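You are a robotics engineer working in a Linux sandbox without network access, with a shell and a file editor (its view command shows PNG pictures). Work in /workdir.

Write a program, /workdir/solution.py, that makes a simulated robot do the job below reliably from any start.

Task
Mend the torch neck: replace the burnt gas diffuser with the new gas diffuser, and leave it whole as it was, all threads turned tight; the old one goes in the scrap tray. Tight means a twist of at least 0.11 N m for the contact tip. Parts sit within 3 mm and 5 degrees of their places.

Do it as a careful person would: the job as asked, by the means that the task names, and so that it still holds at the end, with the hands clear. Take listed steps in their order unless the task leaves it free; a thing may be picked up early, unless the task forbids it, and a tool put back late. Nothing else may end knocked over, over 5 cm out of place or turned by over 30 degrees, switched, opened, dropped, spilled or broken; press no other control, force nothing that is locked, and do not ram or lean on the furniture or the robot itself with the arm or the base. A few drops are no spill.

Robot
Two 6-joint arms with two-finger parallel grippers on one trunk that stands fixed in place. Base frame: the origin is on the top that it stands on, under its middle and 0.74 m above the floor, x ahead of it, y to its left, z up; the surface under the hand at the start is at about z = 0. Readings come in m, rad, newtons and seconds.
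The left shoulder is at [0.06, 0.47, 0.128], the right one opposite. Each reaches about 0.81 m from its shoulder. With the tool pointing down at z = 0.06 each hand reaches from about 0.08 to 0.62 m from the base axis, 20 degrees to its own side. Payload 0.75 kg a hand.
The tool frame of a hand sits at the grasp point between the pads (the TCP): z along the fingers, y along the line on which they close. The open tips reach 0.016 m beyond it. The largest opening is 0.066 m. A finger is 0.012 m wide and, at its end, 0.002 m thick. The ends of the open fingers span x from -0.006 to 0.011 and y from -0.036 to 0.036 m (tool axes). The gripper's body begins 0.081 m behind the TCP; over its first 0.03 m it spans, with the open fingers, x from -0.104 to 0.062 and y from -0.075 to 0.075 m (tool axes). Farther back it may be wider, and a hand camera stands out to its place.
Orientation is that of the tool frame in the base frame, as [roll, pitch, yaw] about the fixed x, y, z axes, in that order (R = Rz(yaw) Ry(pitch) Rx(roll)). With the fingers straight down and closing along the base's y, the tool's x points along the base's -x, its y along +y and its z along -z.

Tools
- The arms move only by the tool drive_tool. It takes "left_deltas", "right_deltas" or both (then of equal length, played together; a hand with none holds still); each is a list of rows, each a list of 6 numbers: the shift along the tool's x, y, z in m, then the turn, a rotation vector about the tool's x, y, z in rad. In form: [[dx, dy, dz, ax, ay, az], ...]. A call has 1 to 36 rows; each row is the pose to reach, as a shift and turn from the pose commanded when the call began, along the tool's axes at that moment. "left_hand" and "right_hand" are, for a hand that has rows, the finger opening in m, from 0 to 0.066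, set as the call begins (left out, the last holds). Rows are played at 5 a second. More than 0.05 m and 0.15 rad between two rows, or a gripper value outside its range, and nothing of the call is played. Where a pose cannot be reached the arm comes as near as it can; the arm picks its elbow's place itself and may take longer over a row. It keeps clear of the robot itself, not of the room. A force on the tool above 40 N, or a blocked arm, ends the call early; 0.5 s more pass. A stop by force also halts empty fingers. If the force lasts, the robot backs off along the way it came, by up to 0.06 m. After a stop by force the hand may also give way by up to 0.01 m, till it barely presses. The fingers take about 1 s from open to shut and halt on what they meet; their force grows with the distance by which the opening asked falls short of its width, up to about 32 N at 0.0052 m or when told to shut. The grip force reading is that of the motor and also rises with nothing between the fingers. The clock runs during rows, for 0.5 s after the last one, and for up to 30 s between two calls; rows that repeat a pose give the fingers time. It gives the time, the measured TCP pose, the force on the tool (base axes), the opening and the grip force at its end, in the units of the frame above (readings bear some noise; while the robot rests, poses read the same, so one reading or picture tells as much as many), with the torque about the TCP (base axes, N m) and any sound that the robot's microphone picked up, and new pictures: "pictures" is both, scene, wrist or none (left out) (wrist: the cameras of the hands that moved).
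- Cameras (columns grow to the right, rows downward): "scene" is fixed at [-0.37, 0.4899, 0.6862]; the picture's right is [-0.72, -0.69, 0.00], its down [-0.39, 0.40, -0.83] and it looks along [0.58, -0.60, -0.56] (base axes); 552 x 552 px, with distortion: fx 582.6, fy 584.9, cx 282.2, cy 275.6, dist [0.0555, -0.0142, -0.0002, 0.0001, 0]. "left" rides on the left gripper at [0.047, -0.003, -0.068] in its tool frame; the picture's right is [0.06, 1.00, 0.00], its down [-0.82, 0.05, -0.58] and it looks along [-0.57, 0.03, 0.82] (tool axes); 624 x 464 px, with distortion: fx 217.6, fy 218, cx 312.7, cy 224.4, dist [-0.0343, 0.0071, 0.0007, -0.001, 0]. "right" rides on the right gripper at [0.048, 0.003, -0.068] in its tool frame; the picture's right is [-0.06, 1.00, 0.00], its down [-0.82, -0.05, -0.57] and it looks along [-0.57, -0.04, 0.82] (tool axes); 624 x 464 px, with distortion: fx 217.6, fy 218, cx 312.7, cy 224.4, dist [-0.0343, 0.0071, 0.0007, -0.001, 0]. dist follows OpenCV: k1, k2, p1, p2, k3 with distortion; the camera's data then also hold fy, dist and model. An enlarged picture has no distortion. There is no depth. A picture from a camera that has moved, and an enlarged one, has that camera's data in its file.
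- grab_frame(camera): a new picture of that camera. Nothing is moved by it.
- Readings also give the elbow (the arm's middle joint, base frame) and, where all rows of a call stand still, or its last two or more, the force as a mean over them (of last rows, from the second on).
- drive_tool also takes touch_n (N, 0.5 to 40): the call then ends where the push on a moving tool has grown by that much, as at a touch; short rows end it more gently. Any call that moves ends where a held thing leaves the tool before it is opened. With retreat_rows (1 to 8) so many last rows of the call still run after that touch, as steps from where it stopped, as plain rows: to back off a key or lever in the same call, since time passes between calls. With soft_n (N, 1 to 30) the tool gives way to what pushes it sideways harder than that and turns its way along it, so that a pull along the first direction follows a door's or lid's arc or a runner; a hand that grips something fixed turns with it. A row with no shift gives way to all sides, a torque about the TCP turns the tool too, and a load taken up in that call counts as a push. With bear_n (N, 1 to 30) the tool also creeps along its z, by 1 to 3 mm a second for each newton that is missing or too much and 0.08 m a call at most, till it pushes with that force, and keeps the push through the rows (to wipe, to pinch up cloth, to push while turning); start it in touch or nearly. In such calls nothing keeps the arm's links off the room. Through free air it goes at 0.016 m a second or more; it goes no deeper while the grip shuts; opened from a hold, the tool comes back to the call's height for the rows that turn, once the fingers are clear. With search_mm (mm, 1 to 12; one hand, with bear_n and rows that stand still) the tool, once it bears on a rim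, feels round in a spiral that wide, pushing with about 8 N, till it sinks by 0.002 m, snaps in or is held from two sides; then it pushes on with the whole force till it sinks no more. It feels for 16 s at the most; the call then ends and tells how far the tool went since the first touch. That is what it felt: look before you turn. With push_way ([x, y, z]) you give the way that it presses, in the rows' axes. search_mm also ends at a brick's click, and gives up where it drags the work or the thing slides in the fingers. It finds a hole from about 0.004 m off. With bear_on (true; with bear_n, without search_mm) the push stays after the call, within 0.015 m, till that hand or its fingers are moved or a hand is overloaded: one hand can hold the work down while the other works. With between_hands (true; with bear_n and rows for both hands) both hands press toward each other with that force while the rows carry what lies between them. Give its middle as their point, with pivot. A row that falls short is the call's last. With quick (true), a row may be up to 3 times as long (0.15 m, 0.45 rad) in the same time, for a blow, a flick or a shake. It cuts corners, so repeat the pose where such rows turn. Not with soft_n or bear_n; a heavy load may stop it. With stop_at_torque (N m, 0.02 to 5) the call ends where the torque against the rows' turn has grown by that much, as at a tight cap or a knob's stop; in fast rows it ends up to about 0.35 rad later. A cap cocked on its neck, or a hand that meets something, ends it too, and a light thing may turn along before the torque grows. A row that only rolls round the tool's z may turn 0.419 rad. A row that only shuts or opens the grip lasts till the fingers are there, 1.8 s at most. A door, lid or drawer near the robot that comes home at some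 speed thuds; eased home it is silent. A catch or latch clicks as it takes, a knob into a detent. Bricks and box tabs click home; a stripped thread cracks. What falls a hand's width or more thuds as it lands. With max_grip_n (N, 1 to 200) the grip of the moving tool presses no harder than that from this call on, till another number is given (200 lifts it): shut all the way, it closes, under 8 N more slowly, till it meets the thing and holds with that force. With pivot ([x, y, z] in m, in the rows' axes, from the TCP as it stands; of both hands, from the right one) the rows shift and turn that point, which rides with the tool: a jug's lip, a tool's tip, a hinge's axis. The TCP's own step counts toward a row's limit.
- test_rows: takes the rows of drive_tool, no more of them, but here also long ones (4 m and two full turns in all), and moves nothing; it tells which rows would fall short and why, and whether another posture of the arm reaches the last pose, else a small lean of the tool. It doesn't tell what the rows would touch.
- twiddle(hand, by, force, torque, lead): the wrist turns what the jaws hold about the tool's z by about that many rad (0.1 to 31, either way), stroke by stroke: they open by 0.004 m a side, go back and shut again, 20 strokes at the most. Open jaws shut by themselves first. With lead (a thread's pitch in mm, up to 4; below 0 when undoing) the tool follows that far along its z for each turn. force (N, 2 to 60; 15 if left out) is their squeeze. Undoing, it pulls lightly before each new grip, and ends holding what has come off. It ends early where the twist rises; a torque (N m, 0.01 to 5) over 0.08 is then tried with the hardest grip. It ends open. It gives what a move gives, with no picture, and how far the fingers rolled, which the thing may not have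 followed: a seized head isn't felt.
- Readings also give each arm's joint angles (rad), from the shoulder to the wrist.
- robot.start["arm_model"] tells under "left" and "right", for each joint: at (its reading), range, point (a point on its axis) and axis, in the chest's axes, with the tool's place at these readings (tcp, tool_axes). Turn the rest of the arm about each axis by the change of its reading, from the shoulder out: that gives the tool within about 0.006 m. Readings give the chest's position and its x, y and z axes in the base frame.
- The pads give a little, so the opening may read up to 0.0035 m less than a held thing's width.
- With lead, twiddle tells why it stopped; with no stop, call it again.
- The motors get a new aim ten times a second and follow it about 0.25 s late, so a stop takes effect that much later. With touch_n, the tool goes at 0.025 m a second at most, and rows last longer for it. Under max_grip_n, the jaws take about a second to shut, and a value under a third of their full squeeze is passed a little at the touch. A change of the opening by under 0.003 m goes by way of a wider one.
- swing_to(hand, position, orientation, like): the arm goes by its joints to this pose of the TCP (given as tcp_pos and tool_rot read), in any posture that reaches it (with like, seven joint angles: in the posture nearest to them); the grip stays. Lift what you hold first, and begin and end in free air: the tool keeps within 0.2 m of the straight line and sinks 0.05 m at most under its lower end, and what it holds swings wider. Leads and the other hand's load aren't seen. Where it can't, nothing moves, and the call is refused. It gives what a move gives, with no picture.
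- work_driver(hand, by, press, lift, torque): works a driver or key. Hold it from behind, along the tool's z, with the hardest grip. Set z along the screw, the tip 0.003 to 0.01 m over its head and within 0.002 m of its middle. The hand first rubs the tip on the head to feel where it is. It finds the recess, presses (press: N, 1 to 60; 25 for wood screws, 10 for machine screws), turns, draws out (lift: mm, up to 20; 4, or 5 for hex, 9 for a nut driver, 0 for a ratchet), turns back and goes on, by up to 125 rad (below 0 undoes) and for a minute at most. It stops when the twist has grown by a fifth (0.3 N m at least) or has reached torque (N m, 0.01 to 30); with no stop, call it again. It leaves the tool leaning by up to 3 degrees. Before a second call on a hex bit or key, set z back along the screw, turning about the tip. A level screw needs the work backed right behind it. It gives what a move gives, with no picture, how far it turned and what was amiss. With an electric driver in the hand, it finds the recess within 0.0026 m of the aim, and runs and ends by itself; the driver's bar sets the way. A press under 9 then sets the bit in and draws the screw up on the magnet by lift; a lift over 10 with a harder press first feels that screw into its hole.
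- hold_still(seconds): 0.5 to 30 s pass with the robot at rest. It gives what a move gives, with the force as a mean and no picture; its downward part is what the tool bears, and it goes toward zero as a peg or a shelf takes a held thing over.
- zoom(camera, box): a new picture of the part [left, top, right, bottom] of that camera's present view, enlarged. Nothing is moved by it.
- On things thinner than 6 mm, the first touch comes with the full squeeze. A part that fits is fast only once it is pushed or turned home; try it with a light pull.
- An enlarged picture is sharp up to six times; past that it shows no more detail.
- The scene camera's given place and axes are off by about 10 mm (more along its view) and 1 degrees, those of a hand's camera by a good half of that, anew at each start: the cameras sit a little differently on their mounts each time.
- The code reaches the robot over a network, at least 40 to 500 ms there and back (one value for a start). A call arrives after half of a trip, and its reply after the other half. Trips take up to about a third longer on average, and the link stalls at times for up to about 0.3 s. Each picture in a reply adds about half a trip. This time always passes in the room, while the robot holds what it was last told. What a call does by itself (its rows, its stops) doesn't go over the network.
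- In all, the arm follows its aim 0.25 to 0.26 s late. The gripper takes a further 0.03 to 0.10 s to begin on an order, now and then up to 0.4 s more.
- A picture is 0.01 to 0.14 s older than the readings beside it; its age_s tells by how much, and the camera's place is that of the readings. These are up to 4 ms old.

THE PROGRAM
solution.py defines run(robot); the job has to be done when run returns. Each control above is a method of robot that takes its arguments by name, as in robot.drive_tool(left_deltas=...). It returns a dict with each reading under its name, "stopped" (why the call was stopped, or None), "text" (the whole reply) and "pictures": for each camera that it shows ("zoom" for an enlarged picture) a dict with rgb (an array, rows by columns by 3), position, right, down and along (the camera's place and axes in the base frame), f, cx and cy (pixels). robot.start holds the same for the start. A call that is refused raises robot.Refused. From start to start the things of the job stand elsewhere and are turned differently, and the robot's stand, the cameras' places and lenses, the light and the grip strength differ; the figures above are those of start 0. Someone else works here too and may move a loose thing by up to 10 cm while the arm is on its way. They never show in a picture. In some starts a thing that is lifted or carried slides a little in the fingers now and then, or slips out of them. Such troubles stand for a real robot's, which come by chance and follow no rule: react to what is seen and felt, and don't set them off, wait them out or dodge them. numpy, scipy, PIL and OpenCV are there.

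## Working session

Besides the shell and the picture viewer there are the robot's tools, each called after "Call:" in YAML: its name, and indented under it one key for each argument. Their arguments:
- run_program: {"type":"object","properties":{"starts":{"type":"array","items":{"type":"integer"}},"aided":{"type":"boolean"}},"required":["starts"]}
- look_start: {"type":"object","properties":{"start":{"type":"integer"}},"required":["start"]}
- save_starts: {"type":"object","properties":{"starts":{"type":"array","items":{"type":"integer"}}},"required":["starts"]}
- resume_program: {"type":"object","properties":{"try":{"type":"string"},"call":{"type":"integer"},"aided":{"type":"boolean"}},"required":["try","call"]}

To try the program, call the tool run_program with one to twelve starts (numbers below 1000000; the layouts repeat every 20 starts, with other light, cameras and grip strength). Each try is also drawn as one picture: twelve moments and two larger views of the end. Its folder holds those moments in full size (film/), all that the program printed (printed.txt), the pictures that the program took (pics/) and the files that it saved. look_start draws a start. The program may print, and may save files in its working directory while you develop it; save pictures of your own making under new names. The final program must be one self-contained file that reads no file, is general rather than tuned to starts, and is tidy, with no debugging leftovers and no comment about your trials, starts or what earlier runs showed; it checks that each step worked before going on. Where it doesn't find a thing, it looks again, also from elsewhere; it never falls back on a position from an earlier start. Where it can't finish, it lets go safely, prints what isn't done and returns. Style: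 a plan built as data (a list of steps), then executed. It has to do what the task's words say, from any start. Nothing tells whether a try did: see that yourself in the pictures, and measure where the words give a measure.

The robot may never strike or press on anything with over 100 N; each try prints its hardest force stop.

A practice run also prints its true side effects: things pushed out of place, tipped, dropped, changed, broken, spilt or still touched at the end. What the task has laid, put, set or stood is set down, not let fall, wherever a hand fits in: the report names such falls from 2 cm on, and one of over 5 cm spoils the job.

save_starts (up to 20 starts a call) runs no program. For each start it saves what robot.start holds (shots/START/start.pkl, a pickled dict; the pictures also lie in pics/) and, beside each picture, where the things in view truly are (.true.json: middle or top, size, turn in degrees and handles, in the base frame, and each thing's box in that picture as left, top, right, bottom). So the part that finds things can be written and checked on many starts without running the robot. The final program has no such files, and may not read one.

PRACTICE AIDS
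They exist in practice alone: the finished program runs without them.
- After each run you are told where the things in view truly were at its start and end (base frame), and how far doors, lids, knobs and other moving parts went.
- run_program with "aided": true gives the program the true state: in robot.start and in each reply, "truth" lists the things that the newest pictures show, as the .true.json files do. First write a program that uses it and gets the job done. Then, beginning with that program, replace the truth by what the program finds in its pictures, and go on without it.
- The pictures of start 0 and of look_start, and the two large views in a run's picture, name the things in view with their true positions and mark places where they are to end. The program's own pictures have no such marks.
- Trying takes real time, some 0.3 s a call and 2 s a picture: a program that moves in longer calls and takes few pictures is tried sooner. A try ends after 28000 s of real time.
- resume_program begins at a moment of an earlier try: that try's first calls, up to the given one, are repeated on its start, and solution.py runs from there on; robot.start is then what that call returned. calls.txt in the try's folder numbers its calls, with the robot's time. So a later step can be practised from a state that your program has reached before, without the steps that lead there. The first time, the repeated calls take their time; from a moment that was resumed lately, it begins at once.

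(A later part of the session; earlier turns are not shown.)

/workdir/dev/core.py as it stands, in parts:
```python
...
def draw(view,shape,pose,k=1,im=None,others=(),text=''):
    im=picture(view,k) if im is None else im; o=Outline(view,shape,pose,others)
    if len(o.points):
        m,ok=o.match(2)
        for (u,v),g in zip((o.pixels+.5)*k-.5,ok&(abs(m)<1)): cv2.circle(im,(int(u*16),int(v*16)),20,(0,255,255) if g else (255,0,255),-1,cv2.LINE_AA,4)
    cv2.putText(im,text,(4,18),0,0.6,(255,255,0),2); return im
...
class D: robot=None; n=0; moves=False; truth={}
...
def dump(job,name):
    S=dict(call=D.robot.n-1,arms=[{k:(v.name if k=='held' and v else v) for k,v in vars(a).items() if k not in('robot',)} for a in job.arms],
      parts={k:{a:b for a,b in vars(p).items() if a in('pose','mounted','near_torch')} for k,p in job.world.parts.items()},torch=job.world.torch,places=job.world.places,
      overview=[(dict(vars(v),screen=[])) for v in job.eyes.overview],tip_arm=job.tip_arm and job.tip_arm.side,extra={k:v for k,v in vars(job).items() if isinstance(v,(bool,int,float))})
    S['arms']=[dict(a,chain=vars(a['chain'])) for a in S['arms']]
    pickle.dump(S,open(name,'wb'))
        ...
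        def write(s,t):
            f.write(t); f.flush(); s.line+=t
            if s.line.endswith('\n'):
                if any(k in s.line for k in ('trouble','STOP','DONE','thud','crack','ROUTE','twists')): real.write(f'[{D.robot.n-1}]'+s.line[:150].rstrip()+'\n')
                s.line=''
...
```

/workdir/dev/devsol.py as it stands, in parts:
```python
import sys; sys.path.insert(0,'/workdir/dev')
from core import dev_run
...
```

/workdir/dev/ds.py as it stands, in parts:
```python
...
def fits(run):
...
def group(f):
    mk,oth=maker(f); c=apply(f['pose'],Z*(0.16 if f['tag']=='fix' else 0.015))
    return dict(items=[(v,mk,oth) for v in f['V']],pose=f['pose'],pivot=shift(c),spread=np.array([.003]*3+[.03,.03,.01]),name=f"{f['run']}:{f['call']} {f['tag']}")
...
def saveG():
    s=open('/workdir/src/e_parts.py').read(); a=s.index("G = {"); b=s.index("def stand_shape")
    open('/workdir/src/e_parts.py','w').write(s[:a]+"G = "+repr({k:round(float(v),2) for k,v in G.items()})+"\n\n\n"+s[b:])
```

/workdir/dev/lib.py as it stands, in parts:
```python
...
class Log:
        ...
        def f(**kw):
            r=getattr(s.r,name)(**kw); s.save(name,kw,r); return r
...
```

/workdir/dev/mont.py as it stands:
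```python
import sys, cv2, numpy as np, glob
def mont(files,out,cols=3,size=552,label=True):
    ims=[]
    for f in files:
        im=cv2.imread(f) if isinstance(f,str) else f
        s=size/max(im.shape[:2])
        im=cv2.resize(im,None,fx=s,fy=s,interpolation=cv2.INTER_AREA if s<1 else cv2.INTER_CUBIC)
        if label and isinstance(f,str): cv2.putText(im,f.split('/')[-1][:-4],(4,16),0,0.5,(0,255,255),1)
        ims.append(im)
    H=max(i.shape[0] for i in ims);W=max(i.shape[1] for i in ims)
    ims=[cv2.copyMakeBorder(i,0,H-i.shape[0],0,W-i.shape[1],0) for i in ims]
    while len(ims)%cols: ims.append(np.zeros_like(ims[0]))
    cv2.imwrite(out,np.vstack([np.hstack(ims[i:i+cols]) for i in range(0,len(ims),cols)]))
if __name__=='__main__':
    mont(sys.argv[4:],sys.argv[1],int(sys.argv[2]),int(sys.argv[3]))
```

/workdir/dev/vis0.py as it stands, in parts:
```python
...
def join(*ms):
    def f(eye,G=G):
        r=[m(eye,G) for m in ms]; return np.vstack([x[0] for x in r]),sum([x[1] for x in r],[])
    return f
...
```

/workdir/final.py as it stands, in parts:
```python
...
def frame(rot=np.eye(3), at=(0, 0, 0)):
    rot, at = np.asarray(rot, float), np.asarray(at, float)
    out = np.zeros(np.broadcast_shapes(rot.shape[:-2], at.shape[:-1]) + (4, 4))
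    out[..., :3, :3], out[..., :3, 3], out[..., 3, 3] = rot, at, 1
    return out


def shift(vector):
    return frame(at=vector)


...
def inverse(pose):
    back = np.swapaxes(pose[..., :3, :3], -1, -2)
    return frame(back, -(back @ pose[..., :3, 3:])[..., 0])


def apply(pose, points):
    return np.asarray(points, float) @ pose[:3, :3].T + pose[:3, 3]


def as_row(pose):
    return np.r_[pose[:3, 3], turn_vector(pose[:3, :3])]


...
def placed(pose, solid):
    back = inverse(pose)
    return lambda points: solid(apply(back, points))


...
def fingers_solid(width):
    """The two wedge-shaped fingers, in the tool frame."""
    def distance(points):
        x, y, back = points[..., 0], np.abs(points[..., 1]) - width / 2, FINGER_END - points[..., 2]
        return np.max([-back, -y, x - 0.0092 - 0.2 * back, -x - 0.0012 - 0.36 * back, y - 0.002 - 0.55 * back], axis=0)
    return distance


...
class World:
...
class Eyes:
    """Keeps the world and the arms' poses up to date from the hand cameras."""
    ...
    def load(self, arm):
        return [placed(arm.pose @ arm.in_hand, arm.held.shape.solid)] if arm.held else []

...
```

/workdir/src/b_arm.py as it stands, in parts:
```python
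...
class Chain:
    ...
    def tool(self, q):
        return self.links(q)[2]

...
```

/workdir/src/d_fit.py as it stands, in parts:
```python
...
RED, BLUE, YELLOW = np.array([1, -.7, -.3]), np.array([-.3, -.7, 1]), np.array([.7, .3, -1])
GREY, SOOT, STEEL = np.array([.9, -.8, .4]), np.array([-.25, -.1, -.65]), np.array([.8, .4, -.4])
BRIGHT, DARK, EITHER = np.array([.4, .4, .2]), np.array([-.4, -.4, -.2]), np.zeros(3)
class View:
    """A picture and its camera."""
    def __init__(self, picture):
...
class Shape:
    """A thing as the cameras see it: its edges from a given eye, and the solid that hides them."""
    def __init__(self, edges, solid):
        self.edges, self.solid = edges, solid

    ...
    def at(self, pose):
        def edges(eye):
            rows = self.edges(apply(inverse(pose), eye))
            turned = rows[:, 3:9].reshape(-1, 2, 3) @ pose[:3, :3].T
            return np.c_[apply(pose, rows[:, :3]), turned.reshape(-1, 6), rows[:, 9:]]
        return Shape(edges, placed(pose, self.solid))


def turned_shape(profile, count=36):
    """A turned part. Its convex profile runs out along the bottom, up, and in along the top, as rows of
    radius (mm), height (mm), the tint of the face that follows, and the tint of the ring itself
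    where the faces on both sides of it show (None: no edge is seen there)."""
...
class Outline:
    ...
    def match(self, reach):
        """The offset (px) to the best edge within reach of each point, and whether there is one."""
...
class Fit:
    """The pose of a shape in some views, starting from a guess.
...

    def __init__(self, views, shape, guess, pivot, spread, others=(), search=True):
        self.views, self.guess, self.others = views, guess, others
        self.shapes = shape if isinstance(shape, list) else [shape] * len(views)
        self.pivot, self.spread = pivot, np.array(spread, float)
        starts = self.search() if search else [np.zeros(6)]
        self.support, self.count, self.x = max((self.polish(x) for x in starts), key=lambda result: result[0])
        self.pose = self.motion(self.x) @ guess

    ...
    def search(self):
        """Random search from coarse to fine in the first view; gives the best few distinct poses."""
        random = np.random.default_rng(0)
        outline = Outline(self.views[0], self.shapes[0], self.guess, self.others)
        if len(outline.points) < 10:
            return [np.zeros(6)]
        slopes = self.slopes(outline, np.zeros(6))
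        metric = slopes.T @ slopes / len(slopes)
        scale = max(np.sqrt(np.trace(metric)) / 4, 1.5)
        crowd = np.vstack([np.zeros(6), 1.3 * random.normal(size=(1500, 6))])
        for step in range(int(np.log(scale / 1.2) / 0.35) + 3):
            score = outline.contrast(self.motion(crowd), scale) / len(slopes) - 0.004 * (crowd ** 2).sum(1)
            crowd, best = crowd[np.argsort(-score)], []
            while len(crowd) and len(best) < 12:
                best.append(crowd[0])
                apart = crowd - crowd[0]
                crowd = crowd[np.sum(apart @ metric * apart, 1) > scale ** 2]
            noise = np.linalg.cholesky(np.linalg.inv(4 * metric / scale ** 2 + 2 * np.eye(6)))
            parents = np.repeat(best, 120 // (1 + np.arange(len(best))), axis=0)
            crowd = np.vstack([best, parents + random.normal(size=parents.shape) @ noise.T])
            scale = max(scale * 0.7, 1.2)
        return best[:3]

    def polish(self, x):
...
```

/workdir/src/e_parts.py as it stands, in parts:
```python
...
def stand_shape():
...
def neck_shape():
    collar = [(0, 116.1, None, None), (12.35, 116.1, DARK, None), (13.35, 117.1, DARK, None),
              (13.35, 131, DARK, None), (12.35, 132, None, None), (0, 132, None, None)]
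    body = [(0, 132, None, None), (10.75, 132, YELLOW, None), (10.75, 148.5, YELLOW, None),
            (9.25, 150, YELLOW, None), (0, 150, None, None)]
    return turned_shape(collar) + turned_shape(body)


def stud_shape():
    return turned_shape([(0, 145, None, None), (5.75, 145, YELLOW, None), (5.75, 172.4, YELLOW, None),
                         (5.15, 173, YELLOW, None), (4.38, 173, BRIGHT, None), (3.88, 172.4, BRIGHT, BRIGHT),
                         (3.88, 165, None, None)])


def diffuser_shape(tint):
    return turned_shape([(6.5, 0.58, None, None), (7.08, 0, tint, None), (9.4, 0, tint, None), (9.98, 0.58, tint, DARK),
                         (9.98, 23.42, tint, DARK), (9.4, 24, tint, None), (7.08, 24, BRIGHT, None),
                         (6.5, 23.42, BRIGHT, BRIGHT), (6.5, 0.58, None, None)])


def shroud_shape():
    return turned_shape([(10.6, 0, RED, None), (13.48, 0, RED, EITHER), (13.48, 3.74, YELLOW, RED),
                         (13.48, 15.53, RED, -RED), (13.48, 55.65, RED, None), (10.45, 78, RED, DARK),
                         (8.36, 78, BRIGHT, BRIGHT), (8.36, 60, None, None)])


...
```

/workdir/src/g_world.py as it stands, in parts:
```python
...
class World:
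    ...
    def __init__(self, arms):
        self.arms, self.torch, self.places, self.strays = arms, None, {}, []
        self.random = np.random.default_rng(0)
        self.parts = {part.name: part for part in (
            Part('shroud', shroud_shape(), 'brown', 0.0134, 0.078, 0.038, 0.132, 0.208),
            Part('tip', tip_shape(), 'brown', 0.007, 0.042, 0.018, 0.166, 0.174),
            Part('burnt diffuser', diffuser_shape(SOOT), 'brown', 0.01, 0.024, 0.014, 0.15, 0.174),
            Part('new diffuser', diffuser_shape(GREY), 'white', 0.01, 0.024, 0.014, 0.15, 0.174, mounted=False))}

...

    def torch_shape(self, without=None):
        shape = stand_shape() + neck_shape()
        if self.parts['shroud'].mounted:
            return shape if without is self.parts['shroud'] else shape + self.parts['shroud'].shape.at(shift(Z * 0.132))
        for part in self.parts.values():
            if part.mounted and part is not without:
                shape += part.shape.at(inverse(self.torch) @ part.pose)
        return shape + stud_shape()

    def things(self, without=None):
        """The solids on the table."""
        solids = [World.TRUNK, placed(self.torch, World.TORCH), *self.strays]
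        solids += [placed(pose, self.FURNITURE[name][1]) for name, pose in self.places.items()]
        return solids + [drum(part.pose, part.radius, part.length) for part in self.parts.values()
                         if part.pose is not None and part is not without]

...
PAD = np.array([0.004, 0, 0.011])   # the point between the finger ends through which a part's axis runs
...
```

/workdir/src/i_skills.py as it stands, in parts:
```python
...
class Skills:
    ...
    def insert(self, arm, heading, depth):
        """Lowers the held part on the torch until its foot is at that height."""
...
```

```bash
cd /workdir && cat > dev/ft.py <<'E'
import glob,re,sys
for d in sorted(glob.glob('/workdir/runs/0[3-9][0-9]_*')):
    try: t=open(d+'/dbg.txt').read()
    except: continue
    if '== 6' not in t: continue
    s=t.split('== 6')[1].split('== 7')[0]
    out=[]
    for l in s.split('\n'):
        m=re.match(r'\s+foot \[\s*(\S+)\s+(\S+)\s+(\S+?)\s*\]',l)
        if m: out.append('(%.1f %.1f %.1f)'%tuple(map(float,m.groups())))
        m=re.match(r'\s+\[\d+\] fix . sup (\S+) x \S+ \S+ (\S+)',l)
        if m and out: last=m.group(2)
        if l.startswith('   turn '): out.append('T'); 
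        if l.startswith('   pulled'): out.append('P')
        if l.startswith('   turned'): break
    print(d.split('/')[-1],' '.join(out[:8]))
E
python dev/ft.py
```

```text
043_start1 (0.5 2.2 182.1) (-0.4 0.9 171.2) T P T
043_start10 (-0.7 0.2 181.5) (0.2 1.0 170.0) T P T
043_start11 (0.2 0.7 182.4) (-0.1 1.0 171.7) T P T
043_start12 (-0.0 0.5 180.1) (0.4 1.1 171.7) T P T
043_start6 (-0.7 -0.3 180.1) (-0.6 0.9 170.5) T P T
043_start7 (-0.4 0.0 182.2) (-0.3 0.2 171.1) T P T
043_start9 (0.9 1.3 182.9) (-0.4 0.2 171.1) T P T
044_start13 (0.3 0.6 181.1) (0.3 0.5 169.4) T P T
044_start14 (-0.2 -1.0 183.0) (0.5 -0.1 169.8) T P T
044_start15 (0.8 0.9 182.8) (-0.3 1.0 171.6) T P T
044_start16 (-0.5 0.6 181.6) (-0.9 0.8 171.1) T P T
044_start17 (-1.4 0.1 183.8) (0.7 0.3 171.7) T P T
044_start18 (-0.4 1.2 182.3) (-0.1 0.9 171.2) T P T
044_start19 (-0.0 0.6 179.7) (-0.2 0.2 170.1) T P T
044_start8 (0.0 1.9 182.4) (-0.1 1.2 171.6) T P T
049_start2 (-0.4 -0.4 179.4) (-0.2 -0.8 170.4) T P T
049_start20 (-0.8 0.8 183.9) (-0.7 -0.1 170.8) T P (-0.3 -0.1 172.5) T
049_start21 (0.7 0.8 182.4) (-0.1 0.2 170.4) T P T
049_start23 (-1.0 -0.1 182.6) (-0.2 0.9 171.1) T P T
049_start24 (-0.3 -0.6 182.2) (-0.8 0.2 172.5) (-0.8 0.2 172.8) (-0.5 -0.1 172.8) (-0.9 -0.2 173.2) (-0.8 -0.1 173.2) (-0.7 0.0 173.0) (0.5 -0.9 187.5)
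049_start26 (-0.3 0.6 182.4) (0.1 0.0 170.5) T P T
049_start27 (-1.4 -0.9 182.2) (-0.3 0.4 170.7) T P T
049_start29 (-0.3 0.9 180.5) (0.3 0.3 173.3) (0.6 0.1 174.3) (0.4 0.3 173.8) (0.4 0.2 173.7) (0.4 0.2 173.6) (0.3 0.2 173.5) (-1.2 -1.2 174.9)
```

```bash
cd /workdir && cat > dev/ft2.py <<'E'
import glob,re,sys,pickle
import numpy as np
def loadf(d):
    out=[]
    with open(d+'/log/fits.pkl','rb') as f:
        while True:
            try: out.append(pickle.load(f))
            except EOFError: return out
for d in sorted(glob.glob('/workdir/runs/04[2-9]_*')):
    try: t=open(d+'/dbg.txt').read(); F=loadf(d)
    except: continue
    row=[d.split('/')[-1]]
    for k in (5,7):
        if f'== {k}' not in t: continue
        s=t.split(f'== {k}')[1].split(f'== {k+1}')[0]
        row.append('|'+' '.join('%.1f'%float(m) for m in re.findall(r'foot \[\s*\S+\s+\S+\s+(\S+?)\s*\]',s)[1:7]))
    for nm in ('new diffuser','shroud','tip'):
        zs=['%.1f'%(f['pose'][2,3]*1e3) for f in F if f['tag']=='on torch '+nm]
        row.append('|'+nm[:3]+' '+' '.join(zs))
    print(' '.join(row))
E
python dev/ft2.py
```

```text
043_start1 |173.2 150.0 |131.8 |new 149.9 |shr 132.0 |tip 165.8 170.5 165.6 165.6
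043_start10 |150.1 |149.9 132.1 |new 150.1 |shr 132.0 |tip 166.0 170.4 165.6 165.5
043_start11 |149.9 |131.4 |new 150.1 |shr 132.0 |tip 165.8 170.6 165.8 165.7
043_start12 |150.3 |131.7 |new 150.2 |shr 131.9 |tip 165.8 170.4 165.7 165.6
043_start6 |150.0 |132.4 |new 150.1 |shr 132.1 |tip 165.8 170.4 165.5 165.2
043_start7 |150.2 |131.8 |new 150.4 |shr 132.1 |tip 165.8 170.5 166.0 165.8
043_start8 | |new  |shr  |tip 166.0
043_start9 |150.4 |132.5 |new 150.2 |shr 132.1 |tip 165.9 170.5 165.8 165.8
044_start13 |149.7 |131.6 |new 150.0 |shr 132.0 |tip 166.1 170.5 165.8 165.7
044_start14 |150.1 |132.5 |new 150.0 |shr 132.1 |tip 166.0 170.6 166.1 166.2
044_start15 |173.2 150.1 |131.8 |new 150.1 |shr 132.0 |tip 165.8 170.4 165.6 165.4
044_start16 |150.2 |173.2 131.6 |new 150.4 |shr 132.1 |tip 166.0 170.9 166.2 166.2
044_start17 |150.2 |131.7 |new 150.6 |shr 132.1 |tip 165.9 170.7 166.1 165.8
044_start18 |150.0 |131.6 |new 150.1 |shr 132.0 |tip 166.0 170.5 165.7 165.7
044_start19 |173.2 150.2 |132.6 |new 150.5 |shr 132.0 |tip 165.8 170.3 165.4 165.4
044_start8 |150.1 |133.2 |new 150.1 |shr 132.1 |tip 166.1 170.5 165.7 165.5
049_start2 |150.0 |131.8 |new 150.5 |shr 132.0 |tip 166.1 170.4 165.5 165.2 165.1
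049_start20 |173.1 149.8 |132.4 |new 150.1 |shr 131.8 |tip 165.9 170.4 165.5 165.2
049_start21 |172.9 149.8 |149.4 131.5 |new 149.9 |shr 132.0 |tip 166.0 170.4 165.6 165.5
049_start23 |173.0 149.8 |131.7 |new 149.9 |shr 132.0 |tip 166.0 170.3 165.7 165.7
049_start24 |150.0 |new 150.9 |shr  |tip 166.0
049_start26 |149.7 |132.2 |new 150.2 |shr 131.9 |tip 165.8 170.5 165.7 165.5 165.4
049_start27 |173.2 150.2 |149.8 132.1 |new 150.7 |shr 132.1 |tip 165.7 170.8 166.0 165.9 165.6
049_start29 |150.4 |new 149.9 |shr  |tip 165.6
```

```bash
cd /workdir && cat > dev/fv.py <<'E'
import sys; sys.path.insert(0,'/workdir/dev')
from core import *
def loadf(d):
    out=[]
    with open(d+'/log/fits.pkl','rb') as f:
        while True:
            try: out.append(pickle.load(f))
            except EOFError: return out
def pic_at(d,calls):
    out={}
    with open(d+'/log/all.pkl','rb') as f:
        while True:
            try: e=pickle.load(f)
            except EOFError: break
            if e[0] in calls:
                for p in e[3]['pictures'].values(): p['rgb']=cv2.imdecode(p['rgb'],1)[:,:,::-1].copy()
                out[e[0]]=list(e[3]['pictures'].values())[0]
    return out
if __name__=='__main__':
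    cases=[]
    for d in sorted(glob.glob('/workdir/runs/04[3-9]_*')):
        try: F=loadf(d); c6=pickle.load(open(d+'/p6.pkl','rb'))['call']
        except Exception: continue
        L=[f for f in F if f['tag']=='fix' and f['call']>c6 and f['held']=='tip' and len(f['views'])==1][:2]
        if len(L)<2: continue
        P=pic_at(d,[f['call'] for f in L])
        cases.append((d.split('/')[-1],[(f,P[f['call']]) for f in L]))
    pickle.dump(cases,open('/workdir/dev/tipcases.pkl','wb')); print(len(cases))
E
python dev/fv.py
cat > dev/fv2.py <<'E'
import sys; sys.path.insert(0,'/workdir/dev')
from core import *
cases=pickle.load(open('/workdir/dev/tipcases.pkl','rb'))
W=World([])
def variant(f,pic,v,tool):
    view=View(pic); view.pose=tool@inverse(f['tool'])@f['views'][0]; view.screen=[placed(tool,fingers_solid(f['width']))]
    load=[placed(tool@f['in_hand'],W.parts['tip'].shape.solid)]
    dif=W.parts['new diffuser']; T=f['torch']
    z=f['state']['new diffuser'][1][2,3]
    base=stand_shape()+neck_shape()+stud_shape()
    spread=np.repeat(Eyes.NEAR,3)
    if v==0: shape=base+dif.shape.at(shift(Z*z))
    if v in(1,3,4): shape=base+dif.shape.at(shift(Z*.15))
    if v in(2,5): shape=base; load.append(placed(T@shift(Z*.15),dif.shape.solid))
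    if v in(3,5): spread=np.array([.001,.001,.0007,.005,.005,.005])
    if v==4: shape=neck_shape()+stud_shape()+dif.shape.at(shift(Z*.15)); spread=np.array([.001,.001,.001,.004,.004,.004])
    fit=Fit([view],shape,T,tool,spread,load)
    new=T@inverse(fit.pose)@tool
    return new,(inverse(T)@new@f['in_hand'])[:3,3]*1e3,fit.support
R=[]
for name,((f0,p0),(f1,p1)) in cases:
    row=[(inverse(f1['torch'])@f1['tool']@f1['in_hand'])[2,3]*1e3]
    s=name+' pre %.1f'%row[0]
    for v in range(6):
        new,foot,sup=variant(f1,p1,v,f1['tool']); row.append(foot[2]); s+=' | %.1f %.1f %.1f %.2f'%(*foot,sup)
    print(s); R.append(row)
R=np.array(R); print(R.mean(0),R.std(0))
E
python dev/fv2.py
```

```text
23
043_start1 pre 170.7 | -0.4 0.9 171.0 0.51 | -0.3 1.0 171.5 0.50 | -0.2 0.3 170.3 0.78 | -0.1 1.0 170.9 0.49 | -0.3 1.0 171.5 0.50 | -0.2 0.6 170.6 0.74
043_start10 pre 170.6 | 0.1 0.8 171.4 0.58 | 0.1 0.8 171.3 0.57 | -0.0 0.4 170.8 0.73 | 0.3 0.9 170.2 0.56 | 0.3 0.9 170.0 0.57 | 0.1 0.7 170.8 0.71
043_start11 pre 171.8 | -0.1 1.0 171.7 0.57 | -0.1 1.0 171.7 0.57 | -0.1 0.6 171.0 0.77 | -0.0 1.0 171.7 0.58 | -0.1 1.0 171.7 0.57 | -0.1 0.8 171.5 0.75
043_start12 pre 171.3 | 0.4 1.1 171.7 0.63 | 0.4 1.1 171.6 0.61 | 0.3 0.6 171.3 0.85 | 0.4 1.1 171.5 0.62 | 0.4 1.1 171.6 0.62 | 0.4 0.9 171.3 0.76
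043_start6 pre 170.5 | -0.6 0.9 170.5 0.51 | -0.6 0.9 170.4 0.52 | -0.4 0.4 170.3 0.85 | -0.6 0.9 170.4 0.51 | -0.6 0.9 170.5 0.53 | -0.5 0.7 170.4 0.69
043_start7 pre 171.0 | -0.3 0.2 171.1 0.69 | -0.3 0.2 170.8 0.69 | 0.0 0.1 170.2 0.76 | -0.3 0.2 170.9 0.67 | -0.2 0.2 170.6 0.66 | -0.1 0.1 170.6 0.70
043_start9 pre 170.7 | -0.5 0.1 171.4 0.46 | -0.3 0.2 171.0 0.54 | -0.3 0.2 170.9 0.74 | -0.4 0.2 170.9 0.56 | -0.4 0.2 170.8 0.49 | -0.3 0.2 170.8 0.74
044_start13 pre 169.7 | 0.3 0.5 169.4 0.60 | 0.3 0.5 169.4 0.61 | -0.1 0.3 169.9 0.75 | 0.3 0.5 169.4 0.61 | 0.2 0.5 169.3 0.61 | -0.1 0.4 169.8 0.76
044_start14 pre 170.3 | 0.5 -0.1 169.9 0.53 | 0.5 -0.1 169.9 0.54 | 0.5 0.0 170.4 0.71 | 0.4 -0.1 170.1 0.53 | 0.4 -0.1 170.0 0.52 | 0.5 0.0 170.4 0.69
044_start15 pre 171.6 | -0.3 1.0 171.8 0.48 | -0.3 1.0 171.5 0.47 | -0.1 0.4 170.5 0.73 | 0.0 0.9 172.1 0.44 | 0.1 1.0 172.2 0.46 | 0.1 0.8 171.5 0.68
044_start16 pre 170.8 | -0.8 0.8 171.3 0.50 | -0.8 0.9 170.9 0.52 | -0.3 0.4 170.5 0.80 | -0.8 0.8 171.0 0.52 | -0.7 0.8 171.2 0.52 | -0.6 0.7 170.7 0.63
044_start17 pre 170.7 | 0.7 0.3 171.7 0.56 | 0.7 0.2 171.1 0.58 | 0.5 0.0 170.4 0.71 | 0.7 0.3 171.0 0.54 | 0.7 0.3 171.1 0.53 | 0.4 0.0 170.5 0.70
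044_start18 pre 169.9 | -0.1 0.9 171.1 0.55 | -0.1 0.9 171.0 0.55 | -0.3 0.3 170.2 0.87 | -0.2 0.8 170.0 0.52 | -0.2 0.8 170.7 0.55 | -0.3 0.6 170.0 0.77
044_start19 pre 170.0 | 0.3 -0.3 170.6 0.54 | 0.3 -0.3 170.8 0.51 | -0.2 0.2 170.7 0.65 | 0.3 -0.4 170.1 0.52 | 0.3 -0.4 170.0 0.51 | -0.2 0.2 170.2 0.66
044_start8 pre 170.5 | -0.5 1.1 170.6 0.52 | -0.1 1.2 171.7 0.53 | -0.3 0.4 170.2 0.83 | -0.4 1.1 170.8 0.50 | -0.3 1.1 171.0 0.50 | -0.3 0.8 170.3 0.66
049_start2 pre 169.9 | -0.2 -0.8 170.5 0.62 | -0.2 -0.7 170.2 0.64 | -0.2 -0.3 170.0 0.76 | -0.2 -0.7 170.1 0.64 | -0.2 -0.6 170.1 0.62 | -0.3 -0.4 169.9 0.76
049_start20 pre 170.6 | -0.7 0.4 171.7 0.48 | -0.6 -0.1 170.8 0.52 | -0.2 0.1 170.5 0.82 | -0.3 -0.1 170.6 0.54 | -0.3 -0.1 170.6 0.55 | -0.2 0.0 170.5 0.80
049_start21 pre 171.1 | 0.0 0.4 170.9 0.57 | 0.0 0.4 171.0 0.58 | -0.0 0.2 170.3 0.83 | 0.0 0.4 171.0 0.57 | -0.0 0.3 170.8 0.56 | 0.0 0.2 170.9 0.81
049_start23 pre 170.3 | -0.1 0.9 171.2 0.52 | -0.1 0.9 171.2 0.52 | -0.2 0.6 170.4 0.69 | -0.3 0.9 170.6 0.50 | -0.2 0.9 170.8 0.50 | -0.3 0.8 170.3 0.66
049_start24 pre 171.0 | -0.8 0.2 172.5 0.53 | -0.7 0.1 172.1 0.49 | 0.0 0.0 170.8 0.72 | -0.2 0.0 170.9 0.56 | -0.1 0.1 170.8 0.51 | -0.0 0.0 170.9 0.68
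049_start26 pre 170.7 | 0.1 0.0 170.5 0.69 | 0.2 0.0 170.5 0.71 | -0.1 -0.0 170.5 0.78 | 0.2 0.1 170.5 0.71 | 0.2 0.0 170.4 0.72 | 0.1 0.1 170.5 0.78
049_start27 pre 171.8 | -0.5 0.3 171.4 0.55 | -0.6 0.2 171.3 0.58 | -0.4 -0.2 170.5 0.67 | -0.7 0.0 172.0 0.56 | -0.7 0.1 171.6 0.58 | -0.2 0.0 171.4 0.71
049_start29 pre 171.0 | 0.3 0.3 173.3 0.51 | 0.2 0.3 173.3 0.51 | -0.1 0.2 170.7 0.75 | -0.4 0.9 171.4 0.46 | -0.3 0.3 171.6 0.39 | -0.1 0.1 170.8 0.75
[170.721 171.181 171.083 170.489 170.782 170.826 170.634] [0.557 0.816 0.776 0.325 0.643 0.667 0.456]
```

```bash
cd /workdir && python - <<'E'
import re
p='src/g_world.py'; s=open(p).read()
old=s[s.index("    def torch_shape("):s.index("    def things(")]
new='''    def torch_shape(self, without=None):
        shape = stand_shape() + neck_shape()
        if self.parts['shroud'].mounted:
            return shape if without is self.parts['shroud'] else shape + self.parts['shroud'].shape.at(shift(Z * 0.132))
        for part in self.parts.values():
            if part.mounted and part is not without:
                own = part.shape.at(inverse(self.torch) @ part.pose)
                shape += own if part.name == 'tip' else own.blank()     # a diffuser has play, so it is no landmark
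        return shape + stud_shape()

'''
open(p,'w').write(s.replace(old,new))
p='src/d_fit.py'; s=open(p).read()
s=s.replace('''        return Shape(edges, placed(pose, self.solid))
''','''        return Shape(edges, placed(pose, self.solid))

    def blank(self):
        """The thing only as something that hides others."""
        return Shape(lambda eye: np.zeros((0, 12)), self.solid)
''')
open(p,'w').write(s)
E
cat > dev/fv3.py <<'E'
import sys; sys.path.insert(0,'/workdir/dev')
from fv import *
from multiprocessing import Pool
def one(d):
    F=[f for f in loadf(d) if f['tag']=='fix' and not f['state']['shroud'][0] and any(f['state'][k][0] for k in('new diffuser','burnt diffuser'))]
    if d.endswith(('24','29')): F=[f for f in F if f['call']<260]
    P=pic_at(d,[f['call']-k for f in F for k in range(len(f['views']))]); W=World([]); out=[]
    for f in F:
        W.torch=f['torch']
        for k,(m,p) in f['state'].items(): W.parts[k].mounted,W.parts[k].pose=m,p
        views=[]
        for k,vp in enumerate(f['views']):
            v=View(P[f['call']-len(f['views'])+1+k]); v.pose=vp; v.screen=[placed(f['tool'],fingers_solid(f['width']))]; views.append(v)
        load=[placed(f['tool']@f['in_hand'],W.parts[f['held']].shape.solid)] if f['held'] else []
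        fit=Fit(views,W.torch_shape(),W.torch,f['tool'],np.repeat(Eyes.FAR if len(views)>1 else Eyes.NEAR,3),load)
        dlt=(apply(fit.pose,.175*Z)-apply(f['pose'],.175*Z))*1e3
        out.append((d[-7:],f['call'],len(views),f['held'],f['support'],fit.support,fit.count,dlt))
    return out
if __name__=='__main__':
    R=sum(Pool(4).map(one,sorted(glob.glob('/workdir/runs/049_*')+glob.glob('/workdir/runs/044_*'))),[])
    print(len(R))
    for n in (1,2):
        a=np.array([(r[4],r[5],r[6],*r[7]) for r in R if r[2]==n]); print(n,len(a),'mean',a.mean(0),'min',a.min(0),'max',a.max(0),'std',a.std(0))
    for r in R:
        if r[5]<0.55 or norm(r[7])>1.5: print(r[:4],'%.2f %.2f %d'%r[4:7],r[7])
E
nproc; time python dev/fv3.py
```

```text
2
285
1 209 mean [  0.7     0.778 168.096   0.011   0.064   0.085] min [ 0.411  0.587 28.    -0.833 -0.806 -0.843] max [  0.932   0.932 285.      0.68    1.198   3.464] std [ 0.117  0.068 80.488  0.226  0.256  0.586]
2 76 mean [  0.711   0.741 405.974   0.038   0.022   0.015] min [  0.565   0.638 118.     -0.589  -0.6    -1.057] max [  0.829   0.84  578.      0.935   0.662   1.667] std [  0.068   0.042 126.364   0.17    0.194   0.371]
('_start8', 239, 1, 'tip') 0.52 0.81 82 [0.196 0.702 1.547]
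('start24', 213, 1, 'tip') 0.51 0.73 104 [-0.833  0.219  1.613]
('start24', 225, 1, 'tip') 0.52 0.74 110 [-0.784  0.151  1.653]
('start24', 237, 1, 'tip') 0.49 0.71 109 [-0.695  0.151  1.879]
('start24', 249, 1, 'tip') 0.51 0.64 102 [-0.373  0.183  2.699]
('start24', 259, 1, 'tip') 0.51 0.62 102 [-0.195  0.356  2.273]
('start27', 246, 2, 'tip') 0.66 0.64 377 [-0.114  0.662  1.667]
('start27', 249, 1, 'tip') 0.60 0.71 109 [-0.701  0.142  1.556]
('start29', 229, 1, 'tip') 0.51 0.75 112 [0.387 0.192 2.673]
('start29', 241, 1, 'tip') 0.52 0.75 111 [ 0.622 -0.07   3.464]
('start29', 252, 1, 'tip') 0.51 0.71 114 [0.354 0.106 2.528]
real	0m52.858s
user	1m37.199s
sys	0m2.117s
```

```bash
cd /workdir && sed -n '/does not go on/,$p' runs/049_start24/dbg.txt | cut -c1-150 | head -70; tail -5 runs/049_start24/printed.txt | cut -c1-200; cat > dev/sup.py <<'E'
import sys; sys.path.insert(0,'/workdir/dev')
from fv import *
from collections import defaultdict
S=defaultdict(list)
for d in sorted(sum((glob.glob(f'/workdir/runs/{a}_*') for a in sys.argv[1:]),[])):
    try: F=loadf(d)
    except Exception: continue
    for f in F:
        if d.endswith(('049_start24','049_start29')) and f['call']>210: continue
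        tag=f['tag']+(' shroud' if f['tag']=='fix' and f['state']['shroud'][0] else '')+(' %d'%len(f['views']) if f['tag']=='fix' else '')+(' '+f['held'] if f['tag']=='grip' else '')
        S[tag].append((f['support'],d[-11:],f['call']))
for k,v in sorted(S.items()):
    v.sort(); print(f'{k:24s} n {len(v):4d} med {v[len(v)//2][0]:.2f} low',' '.join(f'{a:.2f}({b}:{c})' for a,b,c in v[:4]))
E
python dev/sup.py 043 044 049
```

```text
  trouble: the tip does not go on
  [467] grip l sup 0.78/78 x -0.1 0.3 1.6 0.6 -0.6 -0.1
  [469] fix l sup 0.36/450 x 8.0 1.9 -7.3 0.7 -1.3 -0.7
  trouble: the left camera does not show the torch clearly
  [471] grip l sup 0.72/63 x -0.2 0.1 1.0 0.7 -0.8 -0.1
  [473] fix l sup 0.30/426 x 7.1 1.6 -6.5 0.6 -1.2 -0.4
  trouble: the left camera does not show the torch clearly
  [475] grip l sup 0.73/58 x -0.7 0.1 1.4 0.4 -0.8 -0.1
  [477] fix l sup 0.40/396 x 4.7 2.0 -4.7 0.7 -0.6 -0.3
  trouble: the left camera does not show the torch clearly
  [479] grip l sup 0.69/51 x -1.0 0.2 -0.5 0.2 -0.7 -0.1
  [481] fix l sup 0.40/436 x 8.1 1.9 -6.9 0.8 -1.2 -0.7
  [485] grip l sup 0.53/47 x 0.1 0.3 4.6 -0.2 -1.7 -0.1
  [485] grip l sup 0.61/47 x 0.2 0.1 7.9 -0.0 -6.4 -0.0
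    r = gufunc(a, signature=signature)
    raise LinAlgError("Matrix is not positive definite")
numpy.linalg.LinAlgError: Matrix is not positive definite
fingers                  n   48 med 0.81 low 0.56(044_start14:6) 0.62(049_start20:6) 0.69(049_start27:11) 0.69(/043_start6:11)
fix 1                    n  349 med 0.73 low 0.41(044_start13:307) 0.43(044_start14:306) 0.46(049_start20:381) 0.47(/043_start1:332)
fix 2                    n  135 med 0.74 low 0.56(044_start16:274) 0.59(044_start18:260) 0.60(/043_start6:200) 0.60(044_start15:343)
fix shroud 1             n   45 med 0.87 low 0.75(044_start14:332) 0.79(/043_start6:28) 0.79(044_start14:29) 0.80(044_start17:30)
fix shroud 2             n   24 med 0.91 low 0.74(044_start14:26) 0.78(049_start20:26) 0.79(/043_start7:26) 0.80(/043_start6:25)
grip burnt diffuser      n   68 med 0.76 low 0.23(044_start14:354) 0.28(049_start27:163) 0.29(049_start27:168) 0.29(049_start27:165)
grip new diffuser        n  108 med 0.86 low 0.52(049_start21:165) 0.52(049_start21:165) 0.72(049_start27:199) 0.73(044_start16:71)
grip shroud              n  136 med 0.86 low 0.67(044_start16:343) 0.75(049_start23:367) 0.76(044_start16:36) 0.76(049_start26:413)
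grip tip                 n   94 med 0.80 low 0.50(/043_start8:131) 0.51(/043_start1:124) 0.51(/043_start1:124) 0.52(/043_start8:131)
on torch new diffuser    n   23 med 0.83 low 0.68(/043_start9:225) 0.69(049_start20:224) 0.70(044_start13:189) 0.71(044_start19:234)
on torch shroud          n   21 med 0.93 low 0.82(044_start14:333) 0.85(049_start26:443) 0.88(049_start23:403) 0.88(/043_start6:334)
on torch tip             n   90 med 0.84 low 0.78(043_start10:236) 0.79(049_start21:231) 0.79(/044_start8:316) 0.79(/044_start8:249)
sight burnt diffuser     n   36 med 0.88 low 0.80(049_start27:535) 0.80(044_start14:341) 0.81(044_start14:339) 0.82(043_start11:157)
sight new diffuser       n  100 med 0.88 low 0.00(/044_start8:70) 0.00(043_start12:18) 0.00(043_start12:159) 0.00(043_start12:161)
sight shroud             n   68 med 0.90 low 0.33(/043_start6:45) 0.35(049_start26:51) 0.66(043_start11:58) 0.78(044_start16:339)
sight tip                n    1 med 0.88 low 0.88(/043_start8:200)
torch                    n   93 med 0.83 low 0.00(044_start13:16) 0.00(044_start13:16) 0.17(/043_start7:16) 0.50(/049_start2:16)
tray                     n   47 med 0.98 low 0.52(044_start13:129) 0.71(/049_start2:148) 0.89(/043_start6:126) 0.90(049_start29:145)
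```

```bash
cd /workdir && cat > dev/o2.py <<'E'
import sys,glob,cv2
sys.path.insert(0,'/workdir/dev')
from mont import mont
cols,size=int(sys.argv[1]),int(sys.argv[2]); ims=[]
for a in sys.argv[3:]:
    run,call=a.split(':'); fs=sorted(glob.glob(f'/workdir/runs/{run}/ov/{int(call):03d}_*.jpg'),key=lambda f:int(f.split('_')[-1][:-4]))
    ims.append(cv2.imread(fs[-1]))
mont(ims,'/workdir/dev/a.png',cols,size)
E
python dev/o2.py 3 520 044_start14:354 049_start27:163 049_start27:168 044_start13:307 049_start20:381 043_start6:45; grep -n -A3 -B8 'not to be seen' runs/049_start27/dbg.txt | cut -c1-120; grep -A4 -B4 '\[354\]' runs/044_start14/dbg.txt | cut -c1-120
```

```text
31-   foot [ -0.821   0.203 180.821] [-7.1 15.7 -8.5]
32-== 4 take the burnt diffuser off (call 147, cpu 10)
33-  [154] fix r sup 0.82/537 x -0.5 -6.4 -6.7 0.1 -0.9 0.2
34-  [159] fix r sup 0.85/247 x -0.2 0.7 0.8 -0.2 0.0 0.0
35-  [163] grip r sup 0.51/96 x 0.1 -0.2 2.2 0.1 2.5 -0.0
36-  [163] grip r sup 0.28/89 x 0.9 -0.1 0.6 -0.0 37.1 0.0
37-  [165] grip r sup 0.35/102 x 0.9 0.2 1.2 0.3 7.4 -0.0
38-  [165] grip r sup 0.29/86 x 4.3 0.3 -2.0 0.0 32.7 -0.0
39:  trouble: the burnt diffuser is not to be seen in the fingers
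40-  [168] grip r sup 0.29/102 x 0.4 0.3 0.2 -0.0 8.1 -0.0
41-  [168] grip r sup 0.37/48 x 4.4 0.0 0.3 -0.2 10.5 0.0
42-   foreign 0 90
  [341] sight burnt diffuser l sup 0.80/102 x -0.2 0.8 -0.1 -0.0 0.0 0.0
  [346] grip l sup 0.87/86 x 0.4 0.9 1.0 0.0 -0.1 0.0
  [350] tray l sup 0.98/48 x 0.5 5.4 3.9 -0.2 0.4 0.5
  [352] tray l sup 0.91/55 x 2.3 2.0 3.1 -0.8 0.3 0.4
  [354] grip l sup 0.60/80 x -0.4 -1.1 -0.2 -0.4 2.3 -0.0
  [354] grip l sup 0.23/65 x -4.4 -0.2 3.4 -0.1 23.0 0.0
  [365] sight burnt diffuser l sup 0.90/104 x 0.7 -0.4 0.4 -0.4 -1.0 0.0
== 9 take the hands clear (call 366, cpu 24)
DONE 369 cpu 24
```

View /workdir/dev/a.png

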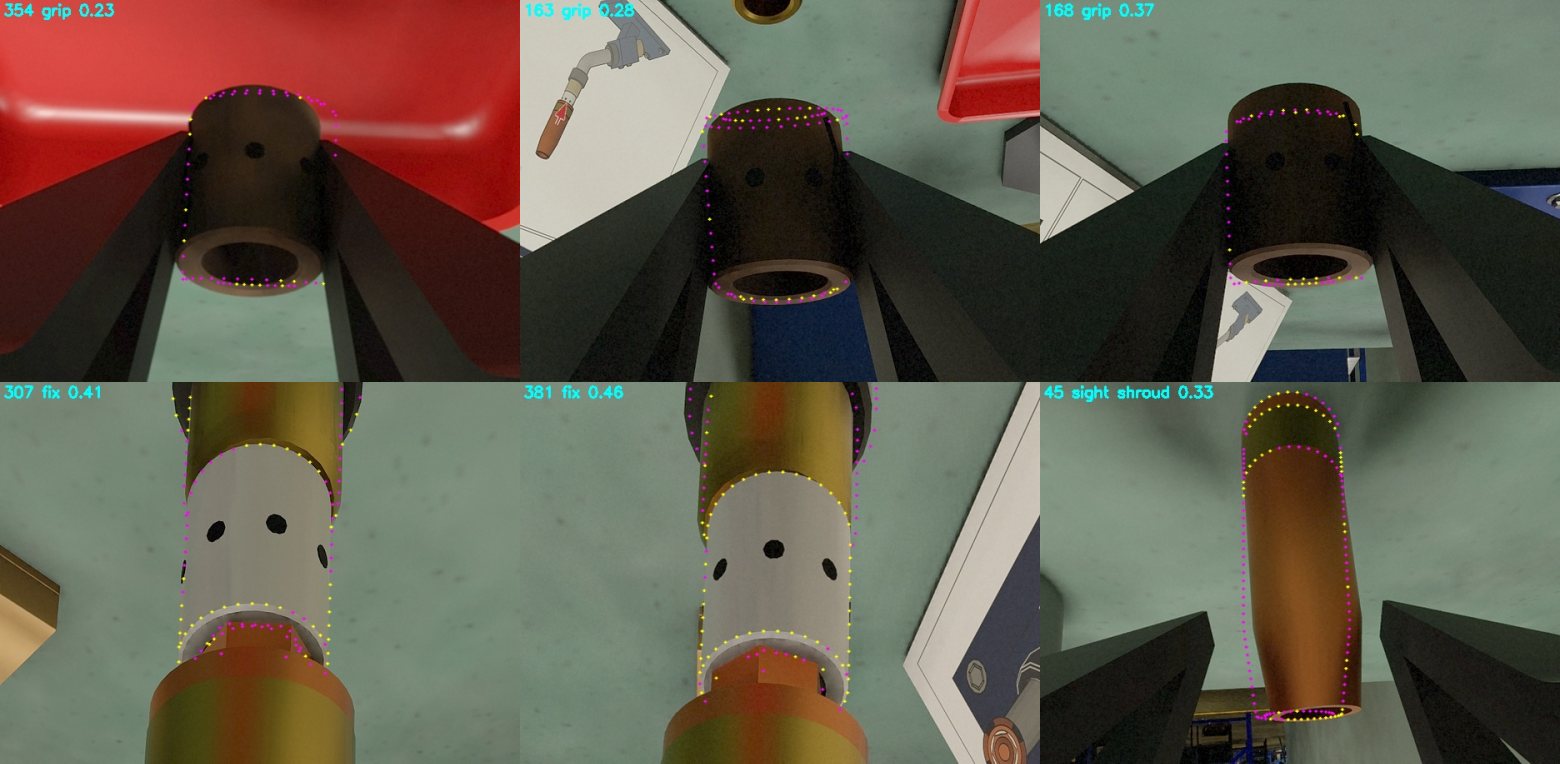

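```bash
cd /workdir && cat > dev/gv.py <<'E'
import sys; sys.path.insert(0,'/workdir/dev')
from fv import *
ims=[]; W=World([])
d='/workdir/runs/049_start27'; F=[f for f in loadf(d) if f['tag']=='grip' and f['call'] in(163,165,168)][::2]
P=pic_at(d,[163,165,168]); f0=F[0]
for f in F:
    v=View(P[f['call']]); v.pose=f['views'][0]; v.screen=[placed(f['tool'],fingers_solid(f['width']))]
    sh=W.parts[f['held']].shape
    ims+=[draw(v,sh,f['tool']@f0['in_hand'],text='first guess'),draw(v,sh,f['pose'],text='fit %.2f'%f['support'])]
    print(f['width'],as_row(f['in_hand']))
mont([i[60:420,130:500] for i in ims],'/workdir/dev/a.png',3,520)
E
python dev/gv.py
```

```text
0.0186 [ 0.012  0.001  0.022  1.597 -2.071 -0.496]
0.0186 [ 0.011  0.     0.02   1.572 -2.039 -0.525]
0.0186 [ 0.011  0.     0.02   1.572 -2.039 -0.525]
```

View /workdir/dev/a.png

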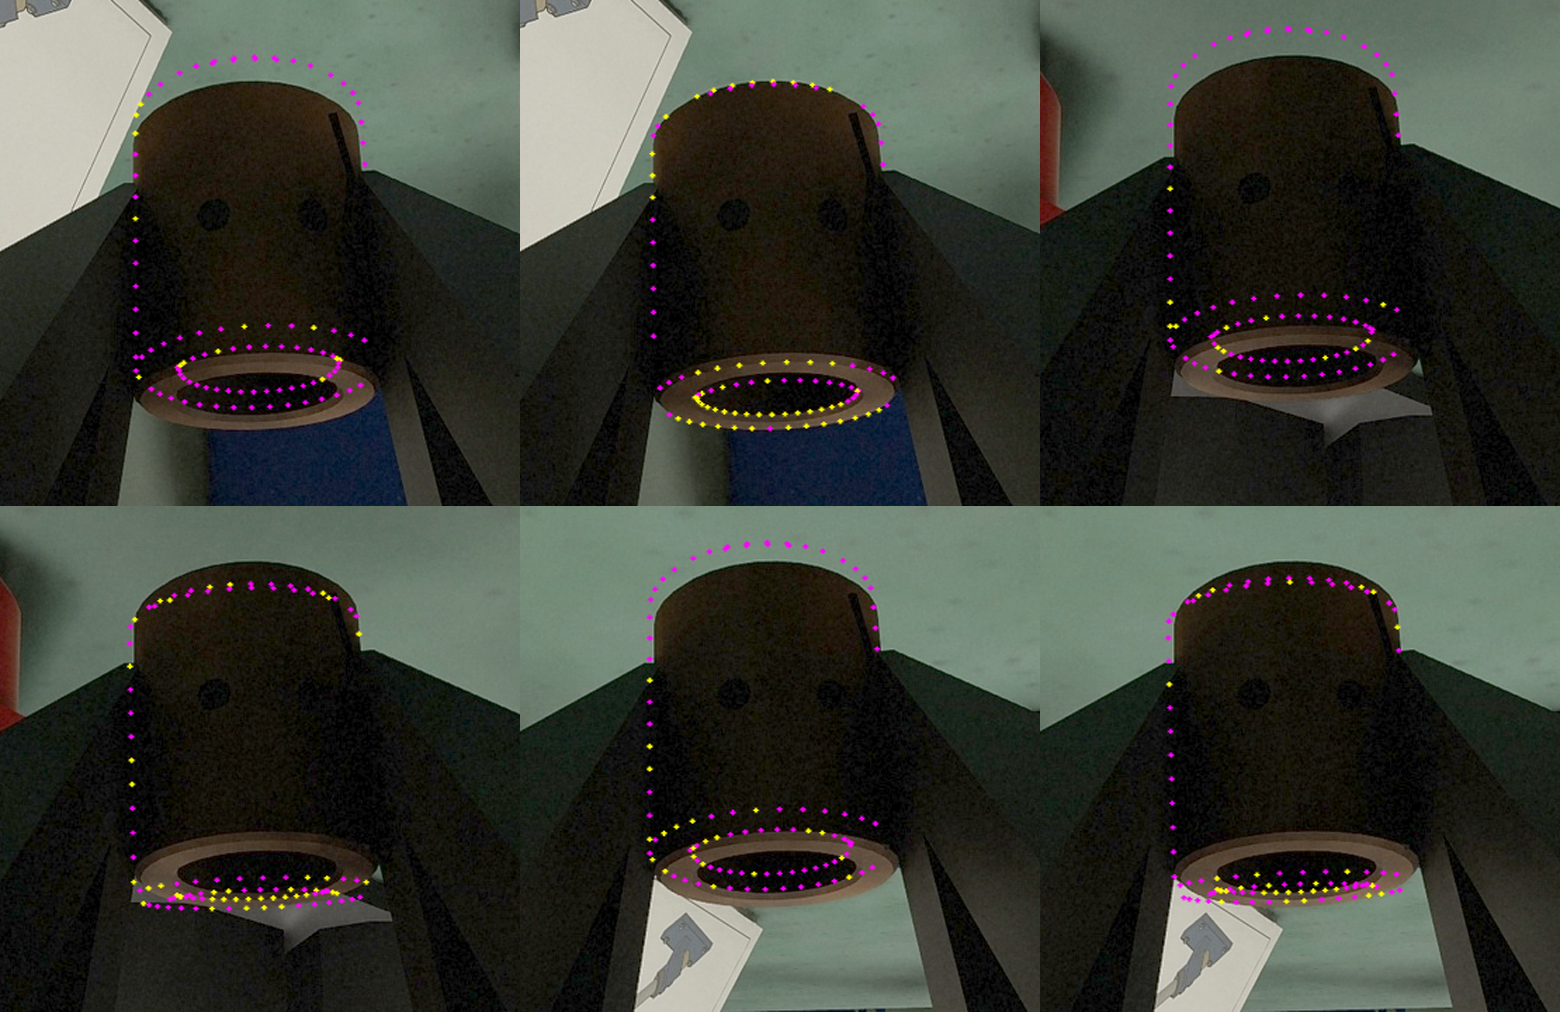

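```bash
cd /workdir && python - <<'E'
p='src/d_fit.py'; s=open(p).read()
s=s.replace("def __init__(self, views, shape, guess, pivot, spread, others=(), search=True):","def __init__(self, views, shape, guess, pivot, spread, others=()):")
s=s.replace('''        starts = self.search() if search else [np.zeros(6)]
        self.support, self.count, self.x = max((self.polish(x) for x in starts), key=lambda result: result[0])
''','''        results = [self.polish(x) for x in [np.zeros(6), *self.search()]]
        self.support, self.count, self.x = max(results, key=lambda result: result[0] - 0.003 * result[2] @ result[2])
''')
s=s.replace('''        if len(outline.points) < 10:
            return [np.zeros(6)]
''','''        if len(outline.points) < 10:
            return []
''')
open(p,'w').write(s)
p='src/e_parts.py'; s=open(p).read()
old=s[s.index("def diffuser_shape("):s.index("def shroud_shape")]
new='''def diffuser_shape(side, end):
    return turned_shape([(6.5, 0.58, None, None), (7.08, 0, side, None), (9.4, 0, side, None), (9.98, 0.58, side, DARK),
                         (9.98, 23.42, end, DARK), (9.4, 24, end, None), (7.08, 24, BRIGHT, None),
                         (6.5, 23.42, BRIGHT, BRIGHT), (6.5, 0.58, None, None)])


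'''
open(p,'w').write(s.replace(old,new))
p='src/g_world.py'; s=open(p).read()
s=s.replace("diffuser_shape(SOOT)","diffuser_shape(SOOT, EITHER)").replace("diffuser_shape(GREY)","diffuser_shape(GREY, GREY)")
open(p,'w').write(s)
E
cat > dev/gv2.py <<'E'
import sys; sys.path.insert(0,'/workdir/dev')
from fv import *
from multiprocessing import Pool
def one(d):
    try: F=[f for f in loadf(d) if f['tag']=='grip' and f['held']=='burnt diffuser']
    except Exception: return []
    F=[f for i,f in enumerate(F) if i==0 or F[i-1]['call']!=f['call']]
    P=pic_at(d,[f['call'] for f in F]); out=[]
    for f in F:
        v=View(P[f['call']]); v.pose=f['views'][0]; v.screen=[placed(f['tool'],fingers_solid(f['width']))]
        ih=f['in_hand']
        if d.endswith('049_start27') and f['call']==168: ih=F[1]['in_hand']
        pivot=f['tool']@frame(np.c_[np.cross(Y,ih[:3,2]),Y,ih[:3,2]],PAD); pivot[:3,:3]=Rotation.from_matrix(pivot[:3,:3]).as_matrix()
        row=[d[-11:],f['call'],f['support']]
        for end in (SOOT,EITHER,RED,BRIGHT):
            fit=Fit([v],diffuser_shape(SOOT,end),f['tool']@ih,pivot,[.0015,.0004,.0037,.012,.07,.012]); row.append(fit.support)
        out.append(row)
    return out
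if __name__=='__main__':
    R=sum(Pool(2).map(one,sorted(glob.glob('/workdir/runs/04[349]_*'))),[])
    a=np.array([r[2:] for r in R]); print(len(a),a.mean(0),a.min(0))
    for r in R:
        if min(r[2:])<0.62: print(r[:2],np.array(r[2:]))
E
python dev/gv2.py
```

```text
57 [0.758 0.782 0.801 0.801 0.751] [0.292 0.289 0.351 0.54  0.315]
['/043_start1', 142] [0.635 0.655 0.716 0.709 0.348]
['043_start10', 137] [0.629 0.649 0.682 0.67  0.349]
['043_start12', 134] [0.663 0.65  0.653 0.65  0.609]
['/043_start6', 124] [0.775 0.767 0.792 0.782 0.393]
['/043_start7', 162] [0.614 0.893 0.894 0.894 0.888]
['044_start14', 138] [0.899 0.902 0.903 0.903 0.526]
['044_start14', 354] [0.604 0.919 0.92  0.914 0.92 ]
['044_start15', 141] [0.792 0.774 0.806 0.792 0.448]
['044_start17', 128] [0.725 0.731 0.72  0.723 0.563]
['049_start20', 136] [0.718 0.693 0.712 0.7   0.441]
['049_start21', 131] [0.611 0.289 0.351 0.54  0.315]
['049_start23', 144] [0.595 0.604 0.623 0.605 0.395]
['049_start24', 124] [0.601 0.9   0.903 0.903 0.892]
['049_start24', 126] [0.557 0.868 0.868 0.862 0.866]
['049_start27', 163] [0.509 0.536 0.896 0.905 0.897]
['049_start27', 165] [0.346 0.794 0.824 0.825 0.784]
['049_start27', 168] [0.292 0.483 0.845 0.856 0.845]
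```

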